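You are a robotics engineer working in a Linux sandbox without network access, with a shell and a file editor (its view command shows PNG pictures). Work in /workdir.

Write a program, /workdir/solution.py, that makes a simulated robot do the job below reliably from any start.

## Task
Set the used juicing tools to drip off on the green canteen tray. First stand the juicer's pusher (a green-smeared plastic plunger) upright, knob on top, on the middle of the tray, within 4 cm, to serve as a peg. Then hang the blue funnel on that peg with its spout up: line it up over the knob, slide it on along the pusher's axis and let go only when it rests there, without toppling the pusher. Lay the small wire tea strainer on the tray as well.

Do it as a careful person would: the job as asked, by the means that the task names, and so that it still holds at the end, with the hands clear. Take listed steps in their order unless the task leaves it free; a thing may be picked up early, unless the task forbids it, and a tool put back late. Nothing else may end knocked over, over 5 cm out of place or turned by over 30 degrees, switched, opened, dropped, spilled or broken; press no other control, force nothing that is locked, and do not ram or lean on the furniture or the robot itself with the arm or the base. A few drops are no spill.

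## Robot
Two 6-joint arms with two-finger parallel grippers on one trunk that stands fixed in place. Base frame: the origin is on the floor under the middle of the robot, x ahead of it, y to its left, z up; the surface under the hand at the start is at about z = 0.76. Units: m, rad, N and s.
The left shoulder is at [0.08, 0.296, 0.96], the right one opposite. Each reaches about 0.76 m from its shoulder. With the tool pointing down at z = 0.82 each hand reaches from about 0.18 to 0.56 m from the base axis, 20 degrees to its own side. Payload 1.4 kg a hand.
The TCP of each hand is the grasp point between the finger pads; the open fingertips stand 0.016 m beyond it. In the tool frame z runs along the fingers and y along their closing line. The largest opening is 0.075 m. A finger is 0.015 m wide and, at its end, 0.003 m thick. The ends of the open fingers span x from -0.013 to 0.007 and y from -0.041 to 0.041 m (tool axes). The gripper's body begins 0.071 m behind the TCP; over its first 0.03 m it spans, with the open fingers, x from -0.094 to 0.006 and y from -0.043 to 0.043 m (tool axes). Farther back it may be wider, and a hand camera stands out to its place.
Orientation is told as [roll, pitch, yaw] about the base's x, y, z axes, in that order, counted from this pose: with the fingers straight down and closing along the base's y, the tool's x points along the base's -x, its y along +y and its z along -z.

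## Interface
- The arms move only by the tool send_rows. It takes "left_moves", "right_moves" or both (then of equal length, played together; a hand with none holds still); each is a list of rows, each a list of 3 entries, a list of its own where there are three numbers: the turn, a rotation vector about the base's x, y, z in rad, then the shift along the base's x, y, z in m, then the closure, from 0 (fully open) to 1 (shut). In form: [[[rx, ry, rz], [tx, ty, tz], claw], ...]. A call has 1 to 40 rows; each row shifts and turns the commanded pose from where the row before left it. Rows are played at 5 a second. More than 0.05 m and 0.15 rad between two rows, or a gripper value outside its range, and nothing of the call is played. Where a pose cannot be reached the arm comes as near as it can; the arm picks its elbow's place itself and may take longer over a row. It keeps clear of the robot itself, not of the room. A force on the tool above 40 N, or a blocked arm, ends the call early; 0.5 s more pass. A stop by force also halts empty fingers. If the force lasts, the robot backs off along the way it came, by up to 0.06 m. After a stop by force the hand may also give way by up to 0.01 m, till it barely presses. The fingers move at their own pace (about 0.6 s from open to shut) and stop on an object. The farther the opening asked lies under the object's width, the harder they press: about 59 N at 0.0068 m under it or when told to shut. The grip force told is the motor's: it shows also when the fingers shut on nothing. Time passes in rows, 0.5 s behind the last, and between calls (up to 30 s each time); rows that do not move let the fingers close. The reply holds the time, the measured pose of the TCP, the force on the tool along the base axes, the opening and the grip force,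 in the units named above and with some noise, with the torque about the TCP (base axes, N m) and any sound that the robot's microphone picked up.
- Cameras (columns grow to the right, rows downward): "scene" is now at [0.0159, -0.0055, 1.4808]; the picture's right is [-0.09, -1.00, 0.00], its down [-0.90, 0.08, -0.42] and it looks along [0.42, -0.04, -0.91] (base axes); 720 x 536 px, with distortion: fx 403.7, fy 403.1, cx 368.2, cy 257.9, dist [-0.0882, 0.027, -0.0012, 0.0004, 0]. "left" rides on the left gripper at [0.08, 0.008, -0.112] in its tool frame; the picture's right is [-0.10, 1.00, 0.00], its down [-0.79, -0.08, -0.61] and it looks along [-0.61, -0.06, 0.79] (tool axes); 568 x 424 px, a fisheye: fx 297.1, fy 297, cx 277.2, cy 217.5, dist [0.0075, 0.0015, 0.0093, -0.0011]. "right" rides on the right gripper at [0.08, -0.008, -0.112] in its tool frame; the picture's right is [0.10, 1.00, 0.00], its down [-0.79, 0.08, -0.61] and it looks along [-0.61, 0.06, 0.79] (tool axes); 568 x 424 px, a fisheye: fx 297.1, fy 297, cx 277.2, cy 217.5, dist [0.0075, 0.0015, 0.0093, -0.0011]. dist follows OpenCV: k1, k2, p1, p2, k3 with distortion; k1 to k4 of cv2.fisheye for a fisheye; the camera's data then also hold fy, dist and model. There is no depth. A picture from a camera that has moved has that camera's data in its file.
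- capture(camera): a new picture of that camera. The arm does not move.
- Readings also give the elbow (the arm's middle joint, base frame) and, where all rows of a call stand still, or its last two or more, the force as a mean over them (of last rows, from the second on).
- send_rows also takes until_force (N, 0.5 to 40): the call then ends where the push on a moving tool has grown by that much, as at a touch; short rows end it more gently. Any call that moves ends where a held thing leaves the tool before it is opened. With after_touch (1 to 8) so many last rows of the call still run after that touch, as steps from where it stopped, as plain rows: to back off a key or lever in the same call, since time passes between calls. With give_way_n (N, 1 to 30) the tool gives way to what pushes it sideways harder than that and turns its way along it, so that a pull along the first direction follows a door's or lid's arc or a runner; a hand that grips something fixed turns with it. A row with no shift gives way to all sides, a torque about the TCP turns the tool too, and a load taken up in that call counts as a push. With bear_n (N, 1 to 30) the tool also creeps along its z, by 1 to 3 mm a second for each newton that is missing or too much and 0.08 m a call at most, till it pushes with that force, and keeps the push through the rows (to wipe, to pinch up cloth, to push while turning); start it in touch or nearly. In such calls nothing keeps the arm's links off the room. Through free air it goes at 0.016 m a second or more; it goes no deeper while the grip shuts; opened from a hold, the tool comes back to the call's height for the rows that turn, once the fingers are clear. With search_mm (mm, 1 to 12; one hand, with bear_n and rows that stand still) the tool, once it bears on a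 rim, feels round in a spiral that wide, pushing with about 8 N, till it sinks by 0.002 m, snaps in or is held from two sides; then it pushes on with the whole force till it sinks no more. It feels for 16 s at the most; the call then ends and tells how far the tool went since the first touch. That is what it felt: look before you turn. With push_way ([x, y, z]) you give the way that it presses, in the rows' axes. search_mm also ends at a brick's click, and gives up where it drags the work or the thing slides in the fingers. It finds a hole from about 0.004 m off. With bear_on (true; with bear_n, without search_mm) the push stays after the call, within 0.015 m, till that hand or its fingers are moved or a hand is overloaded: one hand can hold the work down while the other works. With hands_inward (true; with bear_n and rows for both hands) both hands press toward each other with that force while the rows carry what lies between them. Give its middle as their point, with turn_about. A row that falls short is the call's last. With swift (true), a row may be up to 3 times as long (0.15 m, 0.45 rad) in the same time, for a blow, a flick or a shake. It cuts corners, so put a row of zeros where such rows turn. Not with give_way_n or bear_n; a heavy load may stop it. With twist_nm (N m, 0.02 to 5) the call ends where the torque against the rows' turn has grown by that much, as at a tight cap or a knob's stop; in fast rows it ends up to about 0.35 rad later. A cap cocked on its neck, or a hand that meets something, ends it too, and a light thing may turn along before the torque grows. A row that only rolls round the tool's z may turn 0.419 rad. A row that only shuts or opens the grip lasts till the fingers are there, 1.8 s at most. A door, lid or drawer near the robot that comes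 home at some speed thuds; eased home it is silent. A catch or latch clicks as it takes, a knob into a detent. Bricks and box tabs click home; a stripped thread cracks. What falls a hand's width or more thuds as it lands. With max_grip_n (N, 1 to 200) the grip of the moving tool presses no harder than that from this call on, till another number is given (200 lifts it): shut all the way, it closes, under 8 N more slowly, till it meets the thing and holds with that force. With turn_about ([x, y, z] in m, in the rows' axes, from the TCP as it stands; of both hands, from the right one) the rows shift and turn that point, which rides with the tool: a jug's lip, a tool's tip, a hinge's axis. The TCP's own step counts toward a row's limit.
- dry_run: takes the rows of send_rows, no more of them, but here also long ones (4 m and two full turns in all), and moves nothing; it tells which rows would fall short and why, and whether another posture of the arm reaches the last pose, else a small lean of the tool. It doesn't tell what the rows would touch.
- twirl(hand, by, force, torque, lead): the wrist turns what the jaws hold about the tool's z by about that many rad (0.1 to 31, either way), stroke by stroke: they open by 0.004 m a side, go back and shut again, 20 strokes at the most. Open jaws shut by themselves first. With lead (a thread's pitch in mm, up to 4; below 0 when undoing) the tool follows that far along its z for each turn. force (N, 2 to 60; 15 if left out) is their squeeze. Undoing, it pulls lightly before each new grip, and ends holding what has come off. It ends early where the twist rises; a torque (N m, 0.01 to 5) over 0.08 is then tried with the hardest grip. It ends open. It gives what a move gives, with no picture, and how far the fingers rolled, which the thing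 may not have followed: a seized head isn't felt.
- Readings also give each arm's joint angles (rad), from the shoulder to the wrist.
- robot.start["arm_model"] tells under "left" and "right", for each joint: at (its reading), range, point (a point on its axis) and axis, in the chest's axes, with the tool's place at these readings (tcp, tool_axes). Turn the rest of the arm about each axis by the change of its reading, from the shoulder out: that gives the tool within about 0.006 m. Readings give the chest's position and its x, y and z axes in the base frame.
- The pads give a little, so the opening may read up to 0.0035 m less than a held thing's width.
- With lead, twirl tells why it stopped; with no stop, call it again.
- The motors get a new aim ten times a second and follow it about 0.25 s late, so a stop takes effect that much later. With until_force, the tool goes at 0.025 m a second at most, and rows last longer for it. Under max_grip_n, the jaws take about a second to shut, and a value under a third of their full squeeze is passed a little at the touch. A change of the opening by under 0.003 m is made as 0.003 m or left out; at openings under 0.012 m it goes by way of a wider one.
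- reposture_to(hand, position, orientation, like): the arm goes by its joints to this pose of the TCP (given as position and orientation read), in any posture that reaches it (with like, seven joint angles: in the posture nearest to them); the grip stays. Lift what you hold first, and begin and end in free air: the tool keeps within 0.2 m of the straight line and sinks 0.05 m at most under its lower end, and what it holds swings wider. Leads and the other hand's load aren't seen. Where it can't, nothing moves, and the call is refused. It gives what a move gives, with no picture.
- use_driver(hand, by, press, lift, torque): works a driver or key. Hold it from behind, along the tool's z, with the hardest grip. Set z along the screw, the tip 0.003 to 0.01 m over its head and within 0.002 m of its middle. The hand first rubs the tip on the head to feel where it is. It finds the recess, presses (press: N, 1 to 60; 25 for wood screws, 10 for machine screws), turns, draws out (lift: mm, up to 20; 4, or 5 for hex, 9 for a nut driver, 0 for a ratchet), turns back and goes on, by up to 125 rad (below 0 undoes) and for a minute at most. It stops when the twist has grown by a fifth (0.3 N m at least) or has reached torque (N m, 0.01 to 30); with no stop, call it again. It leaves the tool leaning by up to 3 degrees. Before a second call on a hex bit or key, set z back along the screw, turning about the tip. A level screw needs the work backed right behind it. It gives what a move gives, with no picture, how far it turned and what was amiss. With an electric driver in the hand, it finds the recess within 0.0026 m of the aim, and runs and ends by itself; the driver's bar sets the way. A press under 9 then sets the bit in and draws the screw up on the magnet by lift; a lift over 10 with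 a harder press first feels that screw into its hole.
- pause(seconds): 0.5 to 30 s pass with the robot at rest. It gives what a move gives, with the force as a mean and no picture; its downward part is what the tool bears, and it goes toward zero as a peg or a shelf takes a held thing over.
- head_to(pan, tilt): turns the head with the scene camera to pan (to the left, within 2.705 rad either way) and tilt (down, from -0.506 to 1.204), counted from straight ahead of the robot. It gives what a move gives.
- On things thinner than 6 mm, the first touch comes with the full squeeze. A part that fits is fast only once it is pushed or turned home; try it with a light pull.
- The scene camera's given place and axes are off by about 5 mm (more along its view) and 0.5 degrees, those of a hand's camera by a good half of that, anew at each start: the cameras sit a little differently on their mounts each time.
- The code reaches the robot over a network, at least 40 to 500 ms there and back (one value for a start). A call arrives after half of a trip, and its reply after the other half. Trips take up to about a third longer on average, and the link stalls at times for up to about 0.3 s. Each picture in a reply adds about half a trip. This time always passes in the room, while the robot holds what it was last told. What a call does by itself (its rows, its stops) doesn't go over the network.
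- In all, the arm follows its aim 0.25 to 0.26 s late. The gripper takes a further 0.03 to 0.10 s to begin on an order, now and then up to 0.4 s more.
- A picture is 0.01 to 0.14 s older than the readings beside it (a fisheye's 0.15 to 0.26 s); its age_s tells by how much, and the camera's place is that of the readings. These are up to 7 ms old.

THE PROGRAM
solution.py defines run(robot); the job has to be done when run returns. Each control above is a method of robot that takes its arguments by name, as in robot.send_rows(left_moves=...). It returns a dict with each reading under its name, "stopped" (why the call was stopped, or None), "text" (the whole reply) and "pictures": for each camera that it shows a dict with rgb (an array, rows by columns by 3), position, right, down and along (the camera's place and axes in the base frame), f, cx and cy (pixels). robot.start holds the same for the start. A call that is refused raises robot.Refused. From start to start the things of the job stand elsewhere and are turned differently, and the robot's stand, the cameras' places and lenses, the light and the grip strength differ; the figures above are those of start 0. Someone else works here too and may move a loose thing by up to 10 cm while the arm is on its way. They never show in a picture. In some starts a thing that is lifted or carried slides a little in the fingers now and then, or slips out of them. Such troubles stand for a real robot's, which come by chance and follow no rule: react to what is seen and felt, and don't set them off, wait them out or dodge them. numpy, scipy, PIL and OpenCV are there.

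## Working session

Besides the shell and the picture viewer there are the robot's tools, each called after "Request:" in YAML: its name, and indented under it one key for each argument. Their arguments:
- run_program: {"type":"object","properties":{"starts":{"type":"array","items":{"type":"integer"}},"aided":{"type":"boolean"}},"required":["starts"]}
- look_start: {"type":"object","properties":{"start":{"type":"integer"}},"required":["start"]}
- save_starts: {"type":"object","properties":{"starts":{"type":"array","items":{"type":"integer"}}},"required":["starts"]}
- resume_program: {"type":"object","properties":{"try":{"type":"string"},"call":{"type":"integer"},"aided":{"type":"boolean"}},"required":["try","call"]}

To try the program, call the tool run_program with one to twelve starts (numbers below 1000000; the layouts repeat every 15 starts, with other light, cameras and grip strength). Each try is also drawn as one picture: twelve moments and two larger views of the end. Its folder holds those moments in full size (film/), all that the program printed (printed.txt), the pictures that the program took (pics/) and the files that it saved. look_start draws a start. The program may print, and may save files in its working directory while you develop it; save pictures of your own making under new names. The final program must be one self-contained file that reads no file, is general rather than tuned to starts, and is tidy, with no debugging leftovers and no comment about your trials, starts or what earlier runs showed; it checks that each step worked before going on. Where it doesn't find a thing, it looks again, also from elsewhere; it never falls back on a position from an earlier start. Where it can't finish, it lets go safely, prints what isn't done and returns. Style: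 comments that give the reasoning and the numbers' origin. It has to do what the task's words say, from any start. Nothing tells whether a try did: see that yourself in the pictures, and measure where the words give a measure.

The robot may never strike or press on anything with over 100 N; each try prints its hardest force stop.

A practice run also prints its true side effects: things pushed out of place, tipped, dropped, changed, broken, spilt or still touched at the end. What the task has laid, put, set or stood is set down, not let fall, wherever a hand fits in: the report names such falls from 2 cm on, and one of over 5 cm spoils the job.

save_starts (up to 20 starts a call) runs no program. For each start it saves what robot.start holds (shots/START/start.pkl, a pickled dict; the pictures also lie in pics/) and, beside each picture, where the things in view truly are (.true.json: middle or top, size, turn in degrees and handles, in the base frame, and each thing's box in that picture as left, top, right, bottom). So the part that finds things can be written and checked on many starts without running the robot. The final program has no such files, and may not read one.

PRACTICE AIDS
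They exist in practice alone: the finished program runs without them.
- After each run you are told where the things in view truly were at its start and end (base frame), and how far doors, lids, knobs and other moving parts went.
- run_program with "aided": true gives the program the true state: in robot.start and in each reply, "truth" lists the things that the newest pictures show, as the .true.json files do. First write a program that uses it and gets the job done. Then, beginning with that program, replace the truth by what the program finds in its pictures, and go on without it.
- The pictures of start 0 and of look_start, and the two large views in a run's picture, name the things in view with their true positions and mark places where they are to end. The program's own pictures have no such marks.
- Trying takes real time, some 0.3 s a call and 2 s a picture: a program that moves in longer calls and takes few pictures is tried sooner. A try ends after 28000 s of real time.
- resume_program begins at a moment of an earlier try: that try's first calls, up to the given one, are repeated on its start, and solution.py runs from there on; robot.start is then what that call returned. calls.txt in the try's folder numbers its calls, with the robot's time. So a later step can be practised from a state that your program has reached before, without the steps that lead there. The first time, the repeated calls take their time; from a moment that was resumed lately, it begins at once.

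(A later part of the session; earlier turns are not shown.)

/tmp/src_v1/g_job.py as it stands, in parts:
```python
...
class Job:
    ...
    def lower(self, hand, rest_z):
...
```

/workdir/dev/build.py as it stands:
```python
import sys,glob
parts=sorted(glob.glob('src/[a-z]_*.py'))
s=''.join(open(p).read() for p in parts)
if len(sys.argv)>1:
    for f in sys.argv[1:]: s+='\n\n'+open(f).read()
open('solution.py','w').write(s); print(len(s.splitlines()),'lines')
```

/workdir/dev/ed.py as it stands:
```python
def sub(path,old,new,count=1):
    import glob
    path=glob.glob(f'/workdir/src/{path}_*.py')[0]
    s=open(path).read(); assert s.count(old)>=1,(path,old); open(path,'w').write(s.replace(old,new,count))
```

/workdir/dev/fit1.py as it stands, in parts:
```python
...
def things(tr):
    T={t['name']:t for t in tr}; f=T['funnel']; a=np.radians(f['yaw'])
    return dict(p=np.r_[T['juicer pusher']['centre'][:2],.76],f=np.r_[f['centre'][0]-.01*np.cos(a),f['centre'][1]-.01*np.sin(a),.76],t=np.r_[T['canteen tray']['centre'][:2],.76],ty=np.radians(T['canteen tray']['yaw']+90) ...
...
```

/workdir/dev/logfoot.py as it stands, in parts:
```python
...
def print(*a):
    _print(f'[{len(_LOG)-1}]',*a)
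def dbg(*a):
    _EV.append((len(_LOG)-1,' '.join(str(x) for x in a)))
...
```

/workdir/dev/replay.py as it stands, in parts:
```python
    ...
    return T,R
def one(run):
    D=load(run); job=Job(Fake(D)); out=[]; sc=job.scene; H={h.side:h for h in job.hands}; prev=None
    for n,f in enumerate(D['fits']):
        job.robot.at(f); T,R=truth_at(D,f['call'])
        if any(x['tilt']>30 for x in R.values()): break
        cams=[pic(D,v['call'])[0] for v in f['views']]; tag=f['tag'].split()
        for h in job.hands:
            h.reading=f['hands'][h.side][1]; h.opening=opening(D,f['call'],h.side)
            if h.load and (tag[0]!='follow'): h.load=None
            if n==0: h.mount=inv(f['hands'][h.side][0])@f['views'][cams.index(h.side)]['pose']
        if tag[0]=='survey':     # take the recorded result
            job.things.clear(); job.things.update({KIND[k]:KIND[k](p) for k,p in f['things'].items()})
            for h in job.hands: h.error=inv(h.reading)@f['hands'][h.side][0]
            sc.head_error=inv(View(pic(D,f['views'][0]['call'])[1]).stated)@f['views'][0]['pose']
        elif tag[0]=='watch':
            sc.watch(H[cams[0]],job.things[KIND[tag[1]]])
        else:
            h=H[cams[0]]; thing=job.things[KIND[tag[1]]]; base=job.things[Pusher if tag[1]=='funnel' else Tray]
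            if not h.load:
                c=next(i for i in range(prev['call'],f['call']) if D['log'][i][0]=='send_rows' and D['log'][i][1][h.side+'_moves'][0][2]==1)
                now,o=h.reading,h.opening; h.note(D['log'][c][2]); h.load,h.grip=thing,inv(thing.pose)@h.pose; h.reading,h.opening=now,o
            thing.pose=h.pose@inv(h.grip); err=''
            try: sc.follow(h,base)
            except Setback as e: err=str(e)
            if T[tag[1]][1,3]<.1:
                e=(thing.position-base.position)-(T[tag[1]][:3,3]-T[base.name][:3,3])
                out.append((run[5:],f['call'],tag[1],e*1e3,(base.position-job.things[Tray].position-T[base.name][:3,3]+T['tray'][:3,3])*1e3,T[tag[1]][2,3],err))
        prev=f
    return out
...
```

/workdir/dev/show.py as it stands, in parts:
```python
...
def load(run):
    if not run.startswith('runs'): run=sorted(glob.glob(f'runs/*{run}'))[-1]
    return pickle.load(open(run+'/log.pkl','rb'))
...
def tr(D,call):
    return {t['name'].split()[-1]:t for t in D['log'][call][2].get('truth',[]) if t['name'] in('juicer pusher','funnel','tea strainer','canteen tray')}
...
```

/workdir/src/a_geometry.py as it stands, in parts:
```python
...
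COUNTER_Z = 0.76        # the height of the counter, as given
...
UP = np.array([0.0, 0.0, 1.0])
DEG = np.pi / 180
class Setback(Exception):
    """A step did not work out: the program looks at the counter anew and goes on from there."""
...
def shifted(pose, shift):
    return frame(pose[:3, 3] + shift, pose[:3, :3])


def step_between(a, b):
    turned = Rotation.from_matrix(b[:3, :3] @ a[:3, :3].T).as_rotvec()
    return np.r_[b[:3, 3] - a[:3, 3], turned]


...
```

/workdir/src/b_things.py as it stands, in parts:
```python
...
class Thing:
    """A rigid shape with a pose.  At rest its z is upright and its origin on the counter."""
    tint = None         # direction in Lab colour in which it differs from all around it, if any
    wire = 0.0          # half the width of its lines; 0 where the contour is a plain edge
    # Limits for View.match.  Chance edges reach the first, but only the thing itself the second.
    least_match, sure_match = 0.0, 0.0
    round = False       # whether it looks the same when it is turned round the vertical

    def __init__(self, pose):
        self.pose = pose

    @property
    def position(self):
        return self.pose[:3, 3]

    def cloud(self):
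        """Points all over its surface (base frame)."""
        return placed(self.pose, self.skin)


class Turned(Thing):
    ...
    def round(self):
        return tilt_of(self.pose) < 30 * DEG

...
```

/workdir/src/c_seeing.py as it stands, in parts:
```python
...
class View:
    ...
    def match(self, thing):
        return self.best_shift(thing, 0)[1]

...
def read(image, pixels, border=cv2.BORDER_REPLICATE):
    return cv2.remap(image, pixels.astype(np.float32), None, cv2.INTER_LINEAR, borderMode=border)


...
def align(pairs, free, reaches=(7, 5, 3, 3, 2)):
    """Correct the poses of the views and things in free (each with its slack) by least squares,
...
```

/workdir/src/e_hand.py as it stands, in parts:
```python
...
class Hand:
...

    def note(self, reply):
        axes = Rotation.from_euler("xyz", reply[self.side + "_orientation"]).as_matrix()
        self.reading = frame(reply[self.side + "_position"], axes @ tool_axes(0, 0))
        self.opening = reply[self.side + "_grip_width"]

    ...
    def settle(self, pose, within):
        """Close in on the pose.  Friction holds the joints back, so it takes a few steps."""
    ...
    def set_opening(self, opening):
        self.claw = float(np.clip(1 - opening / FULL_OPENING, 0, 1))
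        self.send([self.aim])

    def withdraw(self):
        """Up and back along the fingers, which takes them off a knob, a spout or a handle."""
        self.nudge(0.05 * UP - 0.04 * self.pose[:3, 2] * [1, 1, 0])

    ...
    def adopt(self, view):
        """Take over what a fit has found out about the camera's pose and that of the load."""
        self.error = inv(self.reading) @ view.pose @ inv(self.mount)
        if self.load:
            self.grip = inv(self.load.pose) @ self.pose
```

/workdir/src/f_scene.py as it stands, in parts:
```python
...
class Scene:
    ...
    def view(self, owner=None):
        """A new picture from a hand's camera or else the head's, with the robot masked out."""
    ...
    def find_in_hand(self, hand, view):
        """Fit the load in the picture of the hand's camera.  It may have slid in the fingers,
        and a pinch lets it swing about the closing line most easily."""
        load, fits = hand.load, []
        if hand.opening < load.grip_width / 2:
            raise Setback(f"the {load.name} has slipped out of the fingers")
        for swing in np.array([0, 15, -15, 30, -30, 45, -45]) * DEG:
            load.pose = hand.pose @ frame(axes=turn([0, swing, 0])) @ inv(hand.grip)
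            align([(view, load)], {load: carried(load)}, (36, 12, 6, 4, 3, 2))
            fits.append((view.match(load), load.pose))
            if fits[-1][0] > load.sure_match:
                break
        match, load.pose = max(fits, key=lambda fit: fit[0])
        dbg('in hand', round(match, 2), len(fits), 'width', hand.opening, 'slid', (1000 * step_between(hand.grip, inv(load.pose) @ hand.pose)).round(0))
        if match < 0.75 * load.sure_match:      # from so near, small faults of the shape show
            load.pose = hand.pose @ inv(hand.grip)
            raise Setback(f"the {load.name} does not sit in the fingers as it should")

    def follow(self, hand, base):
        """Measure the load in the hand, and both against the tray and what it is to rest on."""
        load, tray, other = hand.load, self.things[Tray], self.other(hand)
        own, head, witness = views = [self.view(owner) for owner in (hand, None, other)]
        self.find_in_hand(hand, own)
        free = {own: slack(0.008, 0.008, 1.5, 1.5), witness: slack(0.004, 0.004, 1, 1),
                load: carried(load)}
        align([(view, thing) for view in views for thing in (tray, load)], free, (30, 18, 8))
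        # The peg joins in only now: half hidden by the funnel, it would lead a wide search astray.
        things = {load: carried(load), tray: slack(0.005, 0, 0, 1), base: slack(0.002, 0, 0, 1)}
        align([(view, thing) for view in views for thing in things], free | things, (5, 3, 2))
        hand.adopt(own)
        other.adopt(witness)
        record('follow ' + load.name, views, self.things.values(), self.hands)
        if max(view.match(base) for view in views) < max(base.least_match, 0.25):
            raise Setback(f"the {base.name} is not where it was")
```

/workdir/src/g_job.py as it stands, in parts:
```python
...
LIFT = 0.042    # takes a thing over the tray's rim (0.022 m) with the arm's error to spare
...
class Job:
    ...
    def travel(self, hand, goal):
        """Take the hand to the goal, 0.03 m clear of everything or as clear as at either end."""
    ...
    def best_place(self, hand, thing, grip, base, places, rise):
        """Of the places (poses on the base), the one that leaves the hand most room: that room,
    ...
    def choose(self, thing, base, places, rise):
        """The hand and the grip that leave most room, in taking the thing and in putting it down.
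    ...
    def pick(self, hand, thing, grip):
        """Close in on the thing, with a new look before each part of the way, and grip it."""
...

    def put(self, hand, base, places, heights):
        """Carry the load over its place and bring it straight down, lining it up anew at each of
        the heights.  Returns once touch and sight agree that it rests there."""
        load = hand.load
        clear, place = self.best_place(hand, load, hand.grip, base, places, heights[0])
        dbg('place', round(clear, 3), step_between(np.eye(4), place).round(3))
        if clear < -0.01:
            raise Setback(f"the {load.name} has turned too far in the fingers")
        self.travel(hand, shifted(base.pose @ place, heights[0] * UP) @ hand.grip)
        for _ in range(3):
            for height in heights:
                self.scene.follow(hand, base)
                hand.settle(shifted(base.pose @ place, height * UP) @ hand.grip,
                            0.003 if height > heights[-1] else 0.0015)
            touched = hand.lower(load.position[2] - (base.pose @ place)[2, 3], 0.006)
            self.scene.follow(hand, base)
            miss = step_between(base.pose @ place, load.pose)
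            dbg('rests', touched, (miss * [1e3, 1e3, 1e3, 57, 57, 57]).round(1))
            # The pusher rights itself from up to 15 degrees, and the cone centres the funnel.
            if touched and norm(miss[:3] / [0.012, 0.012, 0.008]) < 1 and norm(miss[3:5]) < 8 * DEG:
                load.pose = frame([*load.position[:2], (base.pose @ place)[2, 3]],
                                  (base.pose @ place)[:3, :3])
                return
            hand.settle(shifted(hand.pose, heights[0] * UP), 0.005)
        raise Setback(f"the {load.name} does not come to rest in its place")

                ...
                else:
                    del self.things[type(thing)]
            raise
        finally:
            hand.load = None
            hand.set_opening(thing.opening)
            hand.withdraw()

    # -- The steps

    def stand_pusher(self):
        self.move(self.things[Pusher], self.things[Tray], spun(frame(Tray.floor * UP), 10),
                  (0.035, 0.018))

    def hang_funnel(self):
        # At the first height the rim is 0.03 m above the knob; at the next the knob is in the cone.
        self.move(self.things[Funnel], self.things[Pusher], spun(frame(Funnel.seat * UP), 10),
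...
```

View /workdir/dev/m.png

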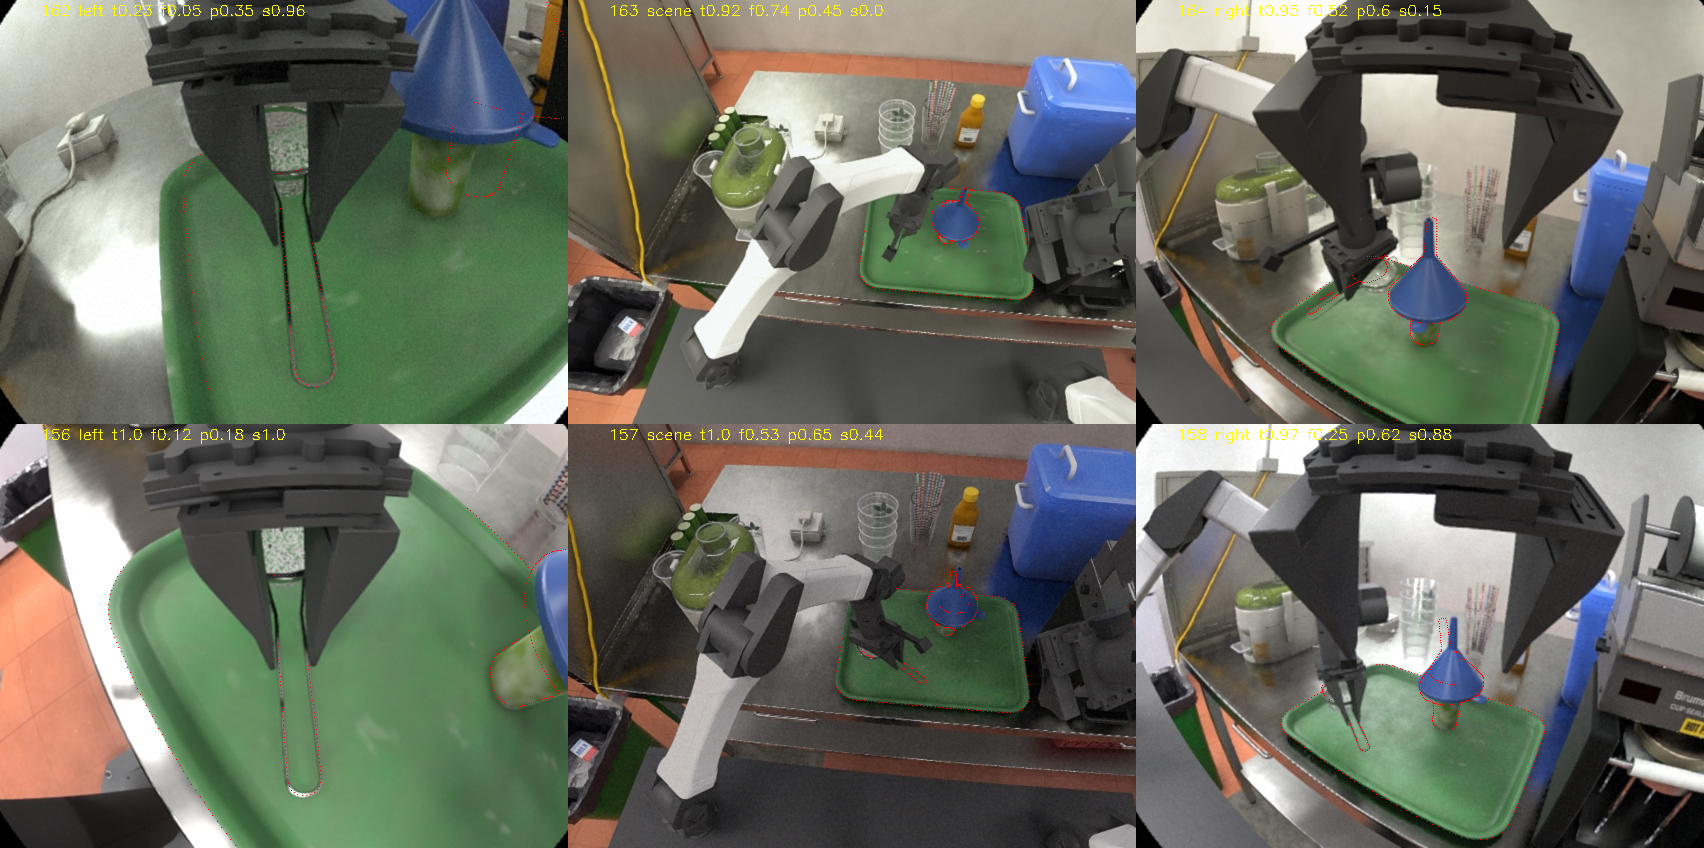

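```bash
cd /workdir && cat > dev/low.py <<'E'
"""low.py RUN lo hi: the descent, call by call: aim, reading, truth of funnel and pusher"""
exec(open('dev/show.py').read().split("if __name__=='__main__':\n    D=load")[0])
D=load(sys.argv[1]); aim=np.zeros(3); p0=None
for i in range(int(sys.argv[2]),int(sys.argv[3])+1):
    n,kw,r=D['log'][i]
    if n!='send_rows': continue
    side='left' if 'left_moves' in kw else 'right'; rows=kw[side+'_moves']; T=tr(D,i); P=np.array(r[side+'_position'])
    if p0 is None: p0=P; q0=np.array(r[side+'_joint angles'])
    else: aim+=np.sum([x[1] for x in rows],0)
    print(i,'aim',(aim*1e3).round(0),'read',((P-p0)*1e3).round(1),'q',((r[side+'_joint angles']-q0)[[0,1,3,4,5]]*1e3).round(0),'F',r[side+'_ft_force'],' '.join(f"{k[0]}{(np.array(T[k]['centre'])*1e3).astype(int)} {T[k]['tilt']}" for k in('funnel','pusher') if k in T))
E
python3 dev/low.py 007_start25 100 125; python3 dev/low.py 007_start15 98 120
```

```text
101 aim [0. 0. 0.] read [0. 0. 0.] q [0. 0. 0. 0. 0.] F [0.0, -0.7, 1.3] f[414 -90 944] 1 p[419 -94 837] 0
102 aim [  0.   1. -11.] read [  0.4  -0.3 -14. ] q [  0.  23.  11. -12.   2.] F [-0.5, -0.3, 2.2] f[414 -90 930] 1 p[419 -94 837] 0
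103 aim [ 0.  1. -8.] read [  0.5  -0.1 -14. ] q [  0.  23.  11. -10.   2.] F [-0.9, -1.1, 1.3] f[414 -89 930] 1 p[419 -94 837] 0
104 aim [ 0.  2. -5.] read [ -0.1   0.6 -14.6] q [ 0. 23. 11. -7.  2.] F [-2.7, 1.1, -0.7] f[414 -89 930] 1 p[419 -94 837] 0
105 aim [ 1.  2. -2.] read [ -0.4   1.6 -13.6] q [ 0. 23.  4.  6.  2.] F [-1.8, 1.4, -2.0] f[413 -87 930] 1 p[419 -94 837] 0
106 aim [2. 1. 1.] read [  0.3   1.9 -12.9] q [ 0. 23.  2.  7.  9.] F [-2.3, 1.6, -1.9] f[415 -87 931] 1 p[419 -94 837] 0
107 aim [ 2.  1. -9.] read [  1.6   1.5 -17.8] q [ -1.  23.  28. -29.   7.] F [2.1, -1.0, 0.8] f[415 -88 926] 1 p[419 -94 837] 0
108 aim [  2.   1. -11.] read [  1.5   0.9 -17.5] q [  0.  23.  28. -35.   9.] F [0.5, -0.8, 1.2] f[416 -88 927] 1 p[419 -94 837] 0
109 aim [  2.   1. -13.] read [  1.4   1.2 -19.5] q [  0.  23.  37. -43.   9.] F [1.7, -1.6, 0.8] f[416 -88 925] 1 p[419 -94 837] 1
110 aim [  2.   1. -15.] read [  2.2   0.7 -19.8] q [  0.  23.  40. -50.   9.] F [0.7, -1.4, 2.2] f[416 -89 924] 1 p[420 -94 837] 1
111 aim [  2.   1. -17.] read [  1.7   0.7 -20.6] q [  0.  23.  44. -56.   9.] F [0.3, -1.1, 1.7] f[416 -89 924] 1 p[420 -94 837] 1
112 aim [  2.   1. -19.] read [  2.1   0.5 -21.1] q [  0.  23.  47. -63.   9.] F [0.3, -1.3, 1.1] f[417 -89 923] 1 p[420 -94 837] 1
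113 aim [  2.   1. -21.] read [  2.    1.  -23.1] q [ -1.  23.  54. -68.   7.] F [-3.3, 2.2, 0.4] f[416 -88 921] 1 p[421 -93 838] 2
114 aim [  2.   1. -23.] read [  2.4   0.6 -23. ] q [  0.  25.  56. -73.   9.] F [-0.3, -1.3, 1.7] f[417 -89 921] 1 p[421 -93 838] 2
115 aim [  2.   1. -25.] read [  2.1   0.4 -26.1] q [  0.  26.  65. -84.   7.] F [-0.1, -0.6, 1.3] f[417 -89 918] 1 p[422 -93 838] 3
116 aim [  2.   1. -27.] read [  2.7   0.3 -27.3] q [ -1.  26.  68. -90.   7.] F [-1.2, -0.7, 3.0] f[417 -89 917] 2 p[423 -93 838] 3
117 aim [  2.   1. -29.] read [  2.7   0.  -28.6] q [   0.   26.   77. -101.    7.] F [-0.9, 0.6, 1.1] f[417 -89 916] 2 p[424 -92 838] 4
118 aim [  2.   1. -31.] read [  3.1  -0.5 -28.5] q [   0.   26.   77. -106.    7.] F [-0.4, -0.3, 2.0] f[417 -90 916] 2 p[424 -93 838] 4
119 aim [  2.   1. -33.] read [  3.8  -1.6 -28.3] q [   0.   28.   79. -115.    7.] F [-0.7, -0.2, 2.2] f[418 -91 916] 2 p[425 -93 838] 5
120 aim [  2.   1. -30.] read [  3.6  -1.7 -28.2] q [   0.   28.   79. -115.    7.] F [-1.1, 1.8, 0.4] f[418 -91 916] 2 p[425 -93 838] 5
124 aim [  2.   1. -30.] read [  3.6  -1.7 -28.3] q [   0.   28.   77. -115.    7.] F [-2.3, 1.4, 0.0] f[409 -93 914] 1 p[419 -94 837] 0
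125 aim [-19.  24.  20.] read [-15.3  20.2  10.2] q [ -5. -99.  96.  12.   4.] F [2.0, -3.3, 1.0] f[409 -93 914] 1 p[419 -94 837] 0
98 aim [0. 0. 0.] read [0. 0. 0.] q [0. 0. 0. 0. 0.] F [0.2, -0.9, -1.4] f[ 379 -147  931] 1 p[ 391 -145  837] 0
99 aim [ 0. -0.  4.] read [0.2 0.1 0.2] q [ 0.  0. -1.  2. -2.] F [-0.6, 0.6, -2.4] f[ 379 -147  931] 1 p[ 391 -145  837] 0
100 aim [ 0. -1.  8.] read [ 0.6 -0.8  3.9] q [ 0. -5. -1. -3. -2.] F [1.5, -3.1, -0.9] f[ 380 -148  935] 1 p[ 391 -145  837] 0
101 aim [ 0. -1. -4.] read [ 0.5 -0.5 -3.1] q [  0.  -5.  32. -43.   0.] F [1.8, -4.8, -0.2] f[ 380 -148  927] 1 p[ 391 -145  837] 0
102 aim [ 0. -1. -6.] read [ 0.9 -0.9 -3. ] q [  0.  -5.  33. -49.   0.] F [1.8, -2.7, 0.7] f[ 380 -149  928] 2 p[ 391 -145  837] 0
103 aim [ 0. -1. -8.] read [ 0.5 -0.8 -4.9] q [  0.  -5.  42. -57.   0.] F [2.1, -4.0, 0.9] f[ 380 -149  926] 2 p[ 391 -145  837] 0
104 aim [  0.  -1. -10.] read [ 0.4 -1.2 -5.9] q [  0.  -5.  46. -64.   0.] F [1.7, -2.7, 0.8] f[ 380 -149  925] 2 p[ 391 -145  837] 0
105 aim [  0.  -1. -12.] read [ 0.6 -0.8 -7.9] q [  0.  -5.  56. -75.   0.] F [1.6, -3.6, 1.4] f[ 380 -148  923] 2 p[ 391 -145  837] 0
106 aim [  0.  -1. -14.] read [ 0.4 -0.7 -9.4] q [  0.  -5.  63. -83.   0.] F [1.2, -1.9, 0.8] f[ 380 -148  921] 2 p[ 391 -145  837] 0
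107 aim [  0.  -1. -16.] read [  0.2  -0.7 -10.1] q [  0.  -5.  65. -85.   0.] F [0.8, -3.0, 0.7] f[ 380 -148  921] 2 p[ 391 -145  837] 0
108 aim [  0.  -1. -18.] read [  0.4  -1.  -11.1] q [  0.  -5.  72. -94.   0.] F [0.7, -2.4, 1.4] f[ 380 -148  920] 2 p[ 391 -145  837] 0
109 aim [  0.  -1. -20.] read [  0.1   0.  -13.2] q [   0.   -5.   79. -103.    0.] F [0.8, -2.2, 0.7] f[ 380 -148  918] 2 p[ 391 -145  837] 0
110 aim [  0.  -1. -22.] read [ -0.5   0.1 -15.7] q [   0.   -5.   89. -111.    0.] F [1.0, -1.6, 0.9] f[ 380 -147  915] 2 p[ 391 -145  837] 0
111 aim [  0.  -1. -24.] read [ -0.4  -0.2 -16.2] q [   2.   -5.   93. -118.    0.] F [0.7, -1.8, 1.2] f[ 380 -147  915] 2 p[ 391 -145  837] 0
112 aim [  0.  -1. -26.] read [  0.3  -0.5 -16. ] q [   0.   -5.   93. -122.    0.] F [0.1, -1.6, 0.7] f[ 380 -148  915] 2 p[ 391 -145  837] 0
113 aim [  0.  -1. -28.] read [  0.1  -0.3 -17.2] q [   0.   -5.  102. -132.    0.] F [0.9, -1.8, 1.7] f[ 381 -148  914] 2 p[ 391 -145  837] 0
114 aim [  0.  -1. -30.] read [  0.7  -1.  -17.2] q [   0.   -5.  103. -141.    0.] F [0.2, -1.1, 1.5] f[ 381 -149  914] 3 p[ 391 -146  837] 0
115 aim [  0.  -1. -27.] read [  0.8  -0.9 -17.1] q [   0.   -5.  103. -141.    0.] F [-1.4, -0.1, -0.2] f[ 381 -149  914] 3 p[ 391 -146  837] 0
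119 aim [  0.  -1. -27.] read [  0.9  -0.9 -17.1] q [   0.   -5.  103. -141.    0.] F [-0.2, 0.8, -0.1] f[ 381 -148  914] 3 p[ 391 -145  837] 0
120 aim [-24.  21.  23.] read [-18.9  18.2  27.9] q [  12. -137.  108.   -7.    4.] F [3.0, -4.2, 0.0] f[ 381 -148  914] 3 p[ 391 -145  837] 0
```

```bash
cd /workdir && python3 - <<'E'
exec(open('/workdir/dev/ed.py').read())
sub('f','''        align([(view, thing) for view in views for thing in (tray, load)], free, (30, 18, 8))
        # The peg joins in only now: half hidden by the funnel, it would lead a wide search astray.
''','''        # A wide search would go astray on wire seen from afar, and on the half hidden peg.
        align([(view, thing) for view in views for thing in (tray, load)
               if view is own or not thing.wire], free, (30, 18, 8))
''')
sub('f','''        if max(view.match(base) for view in views) < max(base.least_match, 0.25):
''','''        if max(view.match(base) for view in views) < 0.3:       # more than chance edges give
''')
sub('f','''            raise Setback(f"the {load.name} does not sit in the fingers as it should")
''','''            raise Setback(f"the {load.name} does not sit in the fingers as it should")
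        hand.adopt(view)
''')
s=open('/workdir/src/g_job.py').read()
i=s.index('    def put(self'); j=s.index('    # -- The steps')
s=s[:i]+'''    def descend(self, hand, base, place, heights):
        """Bring the load straight down on its place, lining it up anew at each of the heights,
        till touch and sight agree that it rests there."""
        load = hand.load
        for height in heights:
            self.scene.follow(hand, base)
            hand.settle(shifted(base.pose @ place, height * UP) @ hand.grip,
                        0.003 if height > heights[-1] else 0.0015)
        touched = hand.lower(load.position[2] - (base.pose @ place)[2, 3], 0.006)
        self.scene.follow(hand, base)
        goal = base.pose @ place
        miss = step_between(goal, load.pose)
        dbg('rests', touched, (miss * [1e3, 1e3, 1e3, 57, 57, 57]).round(1))
        # The pusher rights itself from twice this tilt, and the cone centres the funnel.
        if not touched or norm(miss[:3]) > 0.015 or norm(miss[3:5]) > 8 * DEG:
            raise Setback(f"the {load.name} does not come to rest in its place")
        load.pose = shifted(goal, miss[:3] * [1, 1, 0])

    def put(self, hand, base, places, heights):
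        """Carry the load over the best of the places and let it down there."""
        load = hand.load
        clear, place = self.best_place(hand, load, hand.grip, base, places, heights[0])
        dbg('place', round(clear, 3), step_between(np.eye(4), place).round(3))
        if clear < -0.01:
            raise Setback(f"the {load.name} has turned too far in the fingers")
        above = shifted(base.pose @ place, heights[0] * UP)
        self.travel(hand, above @ hand.grip)
        for last_try in (False, False, True):
            try:
                return self.descend(hand, base, place, heights)
            except Setback as setback:     # straight up again: any other way would drag the peg along
                dbg('again', setback)
                hand.settle(shifted(hand.pose, (above[2, 3] - load.position[2]) * UP), 0.005)
                if last_try or not hand.holds:
                    raise

    def put_back(self, hand, origin):
        """Set the load down where it was taken, or failing that on whatever is below it."""
        with suppress(Setback):
            self.travel(hand, shifted(origin, LIFT * UP) @ hand.grip)
        with suppress(Setback):
            drop = hand.load.cloud()[:, 2].min() - COUNTER_Z
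            hand.lower(drop, doubt=drop)

    def move(self, thing, base, places, heights):
        """Move the thing to one of the places on the base.  The hand ends empty, come what may."""
        hand, grip = self.choose(thing, base, places, heights[0])
        try:
            self.pick(hand, thing, grip)
            origin = thing.pose
            hand.settle(shifted(hand.pose, LIFT * UP), 0.005)
            self.scene.find_in_hand(hand, self.scene.view(hand))
            self.put(hand, base, places, heights)
        except Setback:
            if hand.load:
                hand.set_opening(0)         # for a fresh reading of what is between the fingers
                if hand.holds:
                    self.put_back(hand, origin)
                else:
                    del self.things[type(thing)]
            raise
        finally:
            hand.load = None
            hand.set_opening(thing.opening)
            hand.withdraw()

'''+s[j:]
open('/workdir/src/g_job.py','w').write(s)
sub('f',"        if hand.opening < load.grip_width / 2:\n","        if not hand.holds:\n")
sub('e','''    def note(self, reply):''','''    @property
    def holds(self):
        return self.load is not None and self.opening > self.load.grip_width / 2

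    def note(self, reply):''')
E
sed -i 's/if T\[tag\[1\]\]\[1,3\]<.1:/if T[tag[1]][1,3]<.1:/; s/            try: sc.follow(h,base)/            try: sc.follow(h,base) if prev["tag"].startswith("follow") or not prev["tag"].startswith("watch") or NEW(D) else sc.find_in_hand(h,sc.view(h))/' dev/replay.py && sed -i 's/^def one(run):/def NEW(D): return any(t.startswith("in hand") and not any(f["call"]==c for f in D["fits"]) for c,t in D["ev"])\ndef one(run):/' dev/replay.py && time python3 dev/replay.py '007*,006*' | grep -v "007_start2[16] .* strainer"; python3 dev/build.py dev/logfoot.py
```

```text
pusher 57 mean [ 0.6 -1.  -0.3] sd [3.3 2.3 2.3] xy pct [ 2.2  6.  16.4]
funnel 92 mean [ 1.3 -0.4  0.2] sd [2.2 1.4 1.6] xy pct [2.1 4.6 6.9]
strainer 58 mean [-1.4 -1.8  8.4] sd [4.2 4.2 7.2] xy pct [ 4.6  7.5 19.1]
006_start1 135 strainer [15.  4. 23.] base [0. 0. 0.] 0.75 
006_start10 144 strainer [  5. -11.  17.] base [0. 0. 0.] 0.802 
006_start10 149 strainer [  3. -10.  17.] base [0. 0. 0.] 0.798 
006_start12 32 pusher [ 7. -2. -4.] base [0. 0. 0.] 0.801 
006_start12 140 strainer [-3. -2.  8.] base [0. 0. 0.] 0.799 
006_start13 27 pusher [-11.  -8.  10.] base [0. 0. 0.] 0.799 
006_start13 33 pusher [-12. -11.   9.] base [0. 0. 0.] 0.796 
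006_start13 134 strainer [-10. -17.   8.] base [0. 0. 0.] 0.793 
006_start8 143 strainer [-11. -12.   7.] base [0. 0. 0.] 0.805 
006_start8 150 strainer [-4.  2. 14.] base [0. 0. 0.] 0.79 
007_start19 65 pusher [ 6. -3. -2.] base [0. 0. 0.] 0.763 
007_start24 32 pusher [-4. -6.  1.] base [0. 0. 0.] 0.801 
007_start25 154 strainer [ 0.  0. 12.] base [0. 0. 0.] 0.799 
1324 lines
real	1m14.017s
user	2m22.865s
sys	0m1.529s
```

```bash
cd /workdir; wc -l solution.py src/*.py; ls; ls runs | tail -15
```

```text
  1324 solution.py
   101 src/a_geometry.py
   236 src/b_things.py
   253 src/c_seeing.py
   123 src/d_planning.py
   146 src/e_hand.py
   158 src/f_scene.py
   261 src/g_job.py
  2602 total
dev
pics
runs
shots
solution.py
src
start0
006_start7
006_start8
006_start9
007_start15
007_start16
007_start17
007_start18
007_start19
007_start20
007_start21
007_start22
007_start23
007_start24
007_start25
007_start26
```

```bash
cd /workdir; cat src/a_geometry.py src/b_things.py
```

```text
"""Set the juicing tools to drip off: pusher on the tray, funnel on the pusher, strainer beside.

The program goes round one loop: look at the counter, then do the first step that is still open.
So every step is checked by the next look, and a thing that was moved or has fallen is simply
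found again.

The arms' readings are millimetres and degrees off, and there is no depth picture.  So shapes of
the things are fitted to the edges in the pictures, which places hand, load and goal against one
another.  Only the last millimetres down are done by touch.
"""
from contextlib import suppress
from functools import cached_property

import cv2
import numpy as np
from numpy.linalg import inv, norm
from scipy.spatial import cKDTree
from scipy.spatial.transform import Rotation

COUNTER_Z = 0.76        # the height of the counter, as given
FULL_OPENING = 0.075    # of the gripper, as given
UP = np.array([0.0, 0.0, 1.0])
DEG = np.pi / 180


class Setback(Exception):
    """A step did not work out: the program looks at the counter anew and goes on from there."""


# ---------------------------------------------------------------------------------------------
# Poses are 4 x 4 matrices in the base frame; a step is a shift and a rotation vector (6 numbers)

def turn(vector):
    return cv2.Rodrigues(np.asarray(vector, float))[0]


def frame(position=(0, 0, 0), axes=np.eye(3)):
    pose = np.eye(4)
    pose[:3, :3], pose[:3, 3] = axes, position
    return pose


def placed(pose, points):
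    return np.asarray(points) @ pose[:3, :3].T + pose[:3, 3]


def stepped(pose, step):
    return frame(pose[:3, 3] + step[:3], turn(step[3:]) @ pose[:3, :3])


def shifted(pose, shift):
    return frame(pose[:3, 3] + shift, pose[:3, :3])


def step_between(a, b):
    turned = Rotation.from_matrix(b[:3, :3] @ a[:3, :3].T).as_rotvec()
    return np.r_[b[:3, 3] - a[:3, 3], turned]


def line_between(a, b, pace):
    """Poses from just after a up to b, at most pace (m) and 4 * pace (rad) apart."""
    step = step_between(a, b)
    count = int(max(norm(step[:3]), norm(step[3:]) / 4) / pace) + 1
    return [stepped(a, step * (i + 1) / count) for i in range(count)]


def spun(pose, spacing):
    """The pose turned all round the vertical through the origin, spacing degrees apart."""
    return [frame(axes=turn(angle * DEG * UP)) @ pose for angle in range(0, 360, spacing)]


def tilt_of(pose):
    return np.arccos(np.clip(pose[2, 2], -1, 1))


def tool_axes(heading, lean):
    """Fingers down, then swung out by lean towards heading; they close along a level line."""
    return turn(heading * UP) @ turn([0, -lean, 0]) @ np.diag([-1.0, 1.0, -1.0])


def sampled(corners, spacing):
    """Points along a polyline, with its direction at each."""
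    corners = np.asarray(corners, float)
    lengths = norm(np.diff(corners, axis=0), axis=1)
    marks = np.r_[0, np.cumsum(lengths)]
    count = max(1, round(marks[-1] / spacing))
    along = (np.arange(count) + 0.5) * marks[-1] / count
    leg = np.searchsorted(marks, along) - 1
    ways = (corners[leg + 1] - corners[leg]) / lengths[leg, None]
    return corners[leg] + ways * (along - marks[leg])[:, None], ways


def ring(radius, z, count=48):
    angles = np.linspace(0, 2 * np.pi, count + 1)
    return np.c_[radius * np.cos(angles), radius * np.sin(angles), np.full(count + 1, z)]


def grid(*axes):
    return np.stack(np.meshgrid(*axes, indexing="ij"), -1).reshape(-1, len(axes))


# ---------------------------------------------------------------------------------------------
# The things.  Their measures come from outlines fitted to close views of them.

class Thing:
    """A rigid shape with a pose.  At rest its z is upright and its origin on the counter."""
    tint = None         # direction in Lab colour in which it differs from all around it, if any
    wire = 0.0          # half the width of its lines; 0 where the contour is a plain edge
    # Limits for View.match.  Chance edges reach the first, but only the thing itself the second.
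    least_match, sure_match = 0.0, 0.0
    round = False       # whether it looks the same when it is turned round the vertical

    def __init__(self, pose):
        self.pose = pose

    @property
    def position(self):
        return self.pose[:3, 3]

    def cloud(self):
        """Points all over its surface (base frame)."""
        return placed(self.pose, self.skin)


class Turned(Thing):
    """A solid of revolution, given by its profile: (radius, height) from the foot up."""
    least_match, sure_match = 0.3, 0.49

    @property
    def round(self):
        return tilt_of(self.pose) < 30 * DEG

    @cached_property
    def skin(self):
        return np.concatenate([ring(r, z, 4 + int(600 * r))
                               for r, z in [*sampled(self.profile, 0.01)[0], *self.profile]])

    @classmethod
    def rests(cls):
        """The ways it can rest on a level top, with its middle over the origin: standing, or
        lying on the two widest parts of its profile."""
        (r1, z1), (r2, z2) = cls.profile[cls.lies_on]
        axes = turn([0, np.pi / 2 - np.arctan2(r2 - r1, z2 - z1), 0])
        origin = -np.r_[(axes @ cls.middle)[:2], (axes @ [r1, 0, z1])[2]]
        return [[np.eye(4)], spun(frame(origin, axes), 15)]

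    def grips(self):
        """Slanting, so that the hand's camera sees the foot; level only suits a lying thing."""
        leans = range(35, 76 if self.round else 101, 5)
        return [grip for lean in leans
                for grip in spun(frame(self.grip_height * UP, tool_axes(0, lean * DEG)), 10)]

    def evidence(self, views):
        """Above 1 if it is there.  One of the three cameras may see nothing of it."""
        return np.mean(sorted(view.match(self) for view in views)[1:]) / self.sure_match

    def radius_at(self, height):
        r, z = self.profile.T
        return np.interp(height, z + 1e-9 * np.arange(len(z)), r, left=0, right=0)

    def contour(self, eye, spacing):
        """Visible points where the surface turns away from the eye, and tangents (own frame).

        The tangents run counter-clockwise round the shape as the eye sees it.
        """
        r, z = self.profile.T
        rise, run = np.diff(z), np.diff(r)
        distance, bearing = np.hypot(*eye[:2]), np.arctan2(eye[1], eye[0])
        # Band i faces the eye where swing[i] * cos(angle from the bearing) + level[i] > 0.
        swing, level = rise * distance, -run * (eye[2] - z[:-1]) - rise * r[:-1]
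        parts = []
        for i in range(len(rise)):
            if abs(level[i]) < abs(swing[i]):
                points, ways = sampled(self.profile[i:i + 2], spacing)
                for side in (1, -1):
                    angle = bearing + side * np.arccos(-level[i] / swing[i])
                    plane = np.array([[np.cos(angle), np.sin(angle), 0], UP])
                    parts.append((points @ plane, side * ways @ plane))
            if i > 0 and run[i - 1] * rise[i] > rise[i - 1] * run[i]:       # a convex edge
                points, ways = sampled(ring(r[i], z[i]), spacing)
                cosine = np.cos(np.arctan2(points[:, 1], points[:, 0]) - bearing)
                below, above = (swing[k] * cosine + level[k] > 0 for k in (i - 1, i))
                ways = ways * np.where(above, 1, -1)[:, None]
                parts.append((points[below != above], ways[below != above]))
        points, ways = map(np.concatenate, zip(*parts))
        hidden = self.hides(points, eye)
        return points[~hidden], ways[~hidden]

    def hides(self, points, eye):
        """For each point, whether the solid lies between it and the eye (own frame)."""
        sight = (eye - points) / norm(eye - points, axis=1)[:, None]
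        # Probe the 0.18 m of each line of sight that are nearest to the solid.
        first = np.maximum(((self.middle - points) * sight).sum(1) - 0.09, 0.003)
        depths = first[:, None] + np.arange(0, 0.18, 0.003)
        ahead = points[:, None] + sight[:, None] * depths[..., None]
        return (norm(ahead[..., :2], axis=2) < self.radius_at(ahead[..., 2]) - 3e-4).any(1)


class Pusher(Turned):
    name = "pusher"
    # Tapered body, flange, the knob's stem and its cap.
    profile = np.array([(0, 0), (22, 0), (23, 1.5), (25.5, 108.5), (35, 108.5), (35, 116.5),
                        (13.7, 121.5), (13.7, 136.6), (16.2, 142), (16.2, 144.5), (13.6, 146),
                        (0, 146)]) / 1000
    lies_on = [2, 4]    # corners of the profile: foot and flange
    middle = np.array([0, 0, 0.085])
    size = 0.028        # half the width of its patch of colour
    # It is taken by the knob.  The fingers come in with 14 mm to spare on either side.
    grip_height, grip_width, opening = 0.14, 0.031, 0.06

    @staticmethod
    def likeness(view):
        return view.colour(55, 105, 0.12)       # yellowish green


class Funnel(Turned):
    name = "funnel"
    # Rim, cone and spout.
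    profile = np.array([(0, 0), (57.5, 0), (57.5, 5), (8.4, 71.4), (5.8, 125), (0, 125)]) / 1000
    lies_on = [2, 4]    # the rim and the spout's end
    middle = np.array([0, 0, 0.025])
    size = 0.055
    tint = np.float32([0, 0.3, -0.95])
    grip_height, grip_width, opening = 0.093, 0.016, 0.045      # low on the spout
    seat = 0.0875       # how far above the pusher's foot the rim is when the cone meets the knob

    @cached_property
    def skin(self):
        tab = ring(0.076, 0.002)[:-1]       # a small tab on the rim, which may point anywhere
        return np.r_[super().skin, tab[placed(self.pose, tab)[:, 2] > COUNTER_Z]]

    @classmethod
    def rests(cls):
        return super().rests() + [[frame((Tray.floor + cls.seat) * UP)]]

    @property
    def hangs(self):
        """Nothing but the peg can hold it up in the air."""
        return self.round and self.position[2] > COUNTER_Z + 0.8 * self.seat

    @staticmethod
    def likeness(view):
        return view.colour(200, 245, 0.3)       # blue


class Strainer(Thing):
    """The origin is under the bowl and the handle slopes down along x to the counter."""
    name = "strainer"
    middle = np.array([0, 0, 0.03])
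    size = 0.034
    wire = 0.0012
    least_match, sure_match = 0.14, 0.32    # steel wire shows faintly on a steel counter
    grip_width, opening = 0.016, 0.045      # across the handle's two wires
    plane = frame([0, 0, 0.0346], turn([0, 13.5 * DEG, 0]))     # of the rim and the handle
    bend = ring(1, 0, 12)[:7, [1, 0, 2]]                        # half a circle, bulging along x
    handle = np.r_[[(35, 9.8, 0), (55, 6.1, 0)], 7.9 * bend + (131.3, 0, 0),
                   [(55, -6.1, 0), (35, -9.8, 0)]] / 1000
    hook = (-7.1 * bend - (38.6, 0, 2.2)) / 1000

    @cached_property
    def skin(self):
        bowl = [ring(0.034 * np.cos(a), -0.034 * np.sin(a), 12) for a in (0.4, 0.8, 1.2, 1.5)]
        return np.r_[self.contour(None, 0.01)[0], placed(self.plane, np.concatenate(bowl))]

    @classmethod
    def rests(cls):
        return [spun(np.eye(4), 8)]

    def grips(self):
        """From above, on the handle near the bowl: there it is 19 mm clear of the counter."""
        point = placed(self.plane, [0.068, 0, 0]) + 0.004 * UP
        return [grip for lean in range(-10, 31, 10)
                for grip in (frame(point, tool_axes(heading, lean * DEG)) for heading in (0, np.pi))]

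    def evidence(self, views):
        """Above 1 if it is there.  From afar the wire is faint, so the mesh counts too."""
        mesh = placed(self.pose @ self.plane, np.r_[ring(0.01, -0.01, 8), ring(0.022, -0.008, 16)])
        beside = placed(self.pose @ self.plane, ring(0.05, -0.012, 24))
        return sum(view.match(self) + view.likeness_at(Strainer, mesh).mean()
                   - view.likeness_at(Strainer, beside).mean() for view in views)

    def contour(self, eye, spacing):
        lines = [sampled(line, spacing) for line in (ring(0.0338, 0), self.handle, self.hook)]
        points, ways = map(np.concatenate, zip(*lines))
        return placed(self.plane, points), ways @ self.plane[:3, :3].T

    @staticmethod
    def likeness(view):
        """The mesh glitters: its brightness changes from pixel to pixel in every direction."""
        weakest = np.sqrt(np.maximum(cv2.cornerMinEigenVal(view.lab[..., 0].copy(), 5, 3), 0))
        return weakest / (weakest + 0.5) * (view.hsv[..., 1] < 0.3)


class Tray(Thing):
    """The origin is under its middle and its long sides run along y."""
    name = "tray"
    least_match, sure_match = 0.1, 0.3      # the arms hide much of its rim
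    tint = np.float32([0, -0.8, 0.6])
    floor = 0.004                           # its thickness
    half = np.array([0.16, 0.215])          # half the outer measures
    half_floor = np.array([0.13, 0.185])    # ... and those of the flat floor

    def __init__(self, pose):
        super().__init__(pose)
        arc = ring(0.052, 0.0193, 40)
        corners = [arc[10 * i:10 * i + 11] + np.r_[(self.half - 0.052) * signs, 0]
                   for i, signs in enumerate([(1, 1), (-1, 1), (-1, -1), (1, -1)])]
        self.rim = np.concatenate(corners + [corners[0][:1]])
        self.skin = sampled(self.rim + 0.003 * UP, 0.01)[0]

    def contour(self, eye, spacing):
        return sampled(self.rim, 2 * spacing)

    def margin(self, points):
        """How far the points lie inside the flat floor (the least; below 0 if outside)."""
        return (self.half_floor - np.abs(placed(inv(self.pose), points)[..., :2])).min((-1, -2))

    @staticmethod
    def likeness(view):
        return view.colour(103, 160, 0.2)       # a bluer green than the pusher's


class Fingers(Thing):
    """The edges of the fingers that the hand's own camera sees, in the tool frame."""
    back = np.array([(8.4, 1.7, 10.7), (8.3, 6.5, -15.3), (8.8, 21.2, -52)]) / 1000
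    pad = np.array([(-2.8, -0.3, 13.6), (-16.4, -0.2, -1), (-42.5, 1.1, -33)]) / 1000

    def __init__(self, pose, opening):
        super().__init__(pose)
        self.edges = [[(edge + [0, opening / 2, 0]) * [1, side, 1]
                       for edge in (self.back, self.pad)] for side in (1, -1)]

    def contour(self, eye, spacing):
        lines = [sampled(edge, spacing) for finger in self.edges for edge in finger]
        return tuple(map(np.concatenate, zip(*lines)))
```

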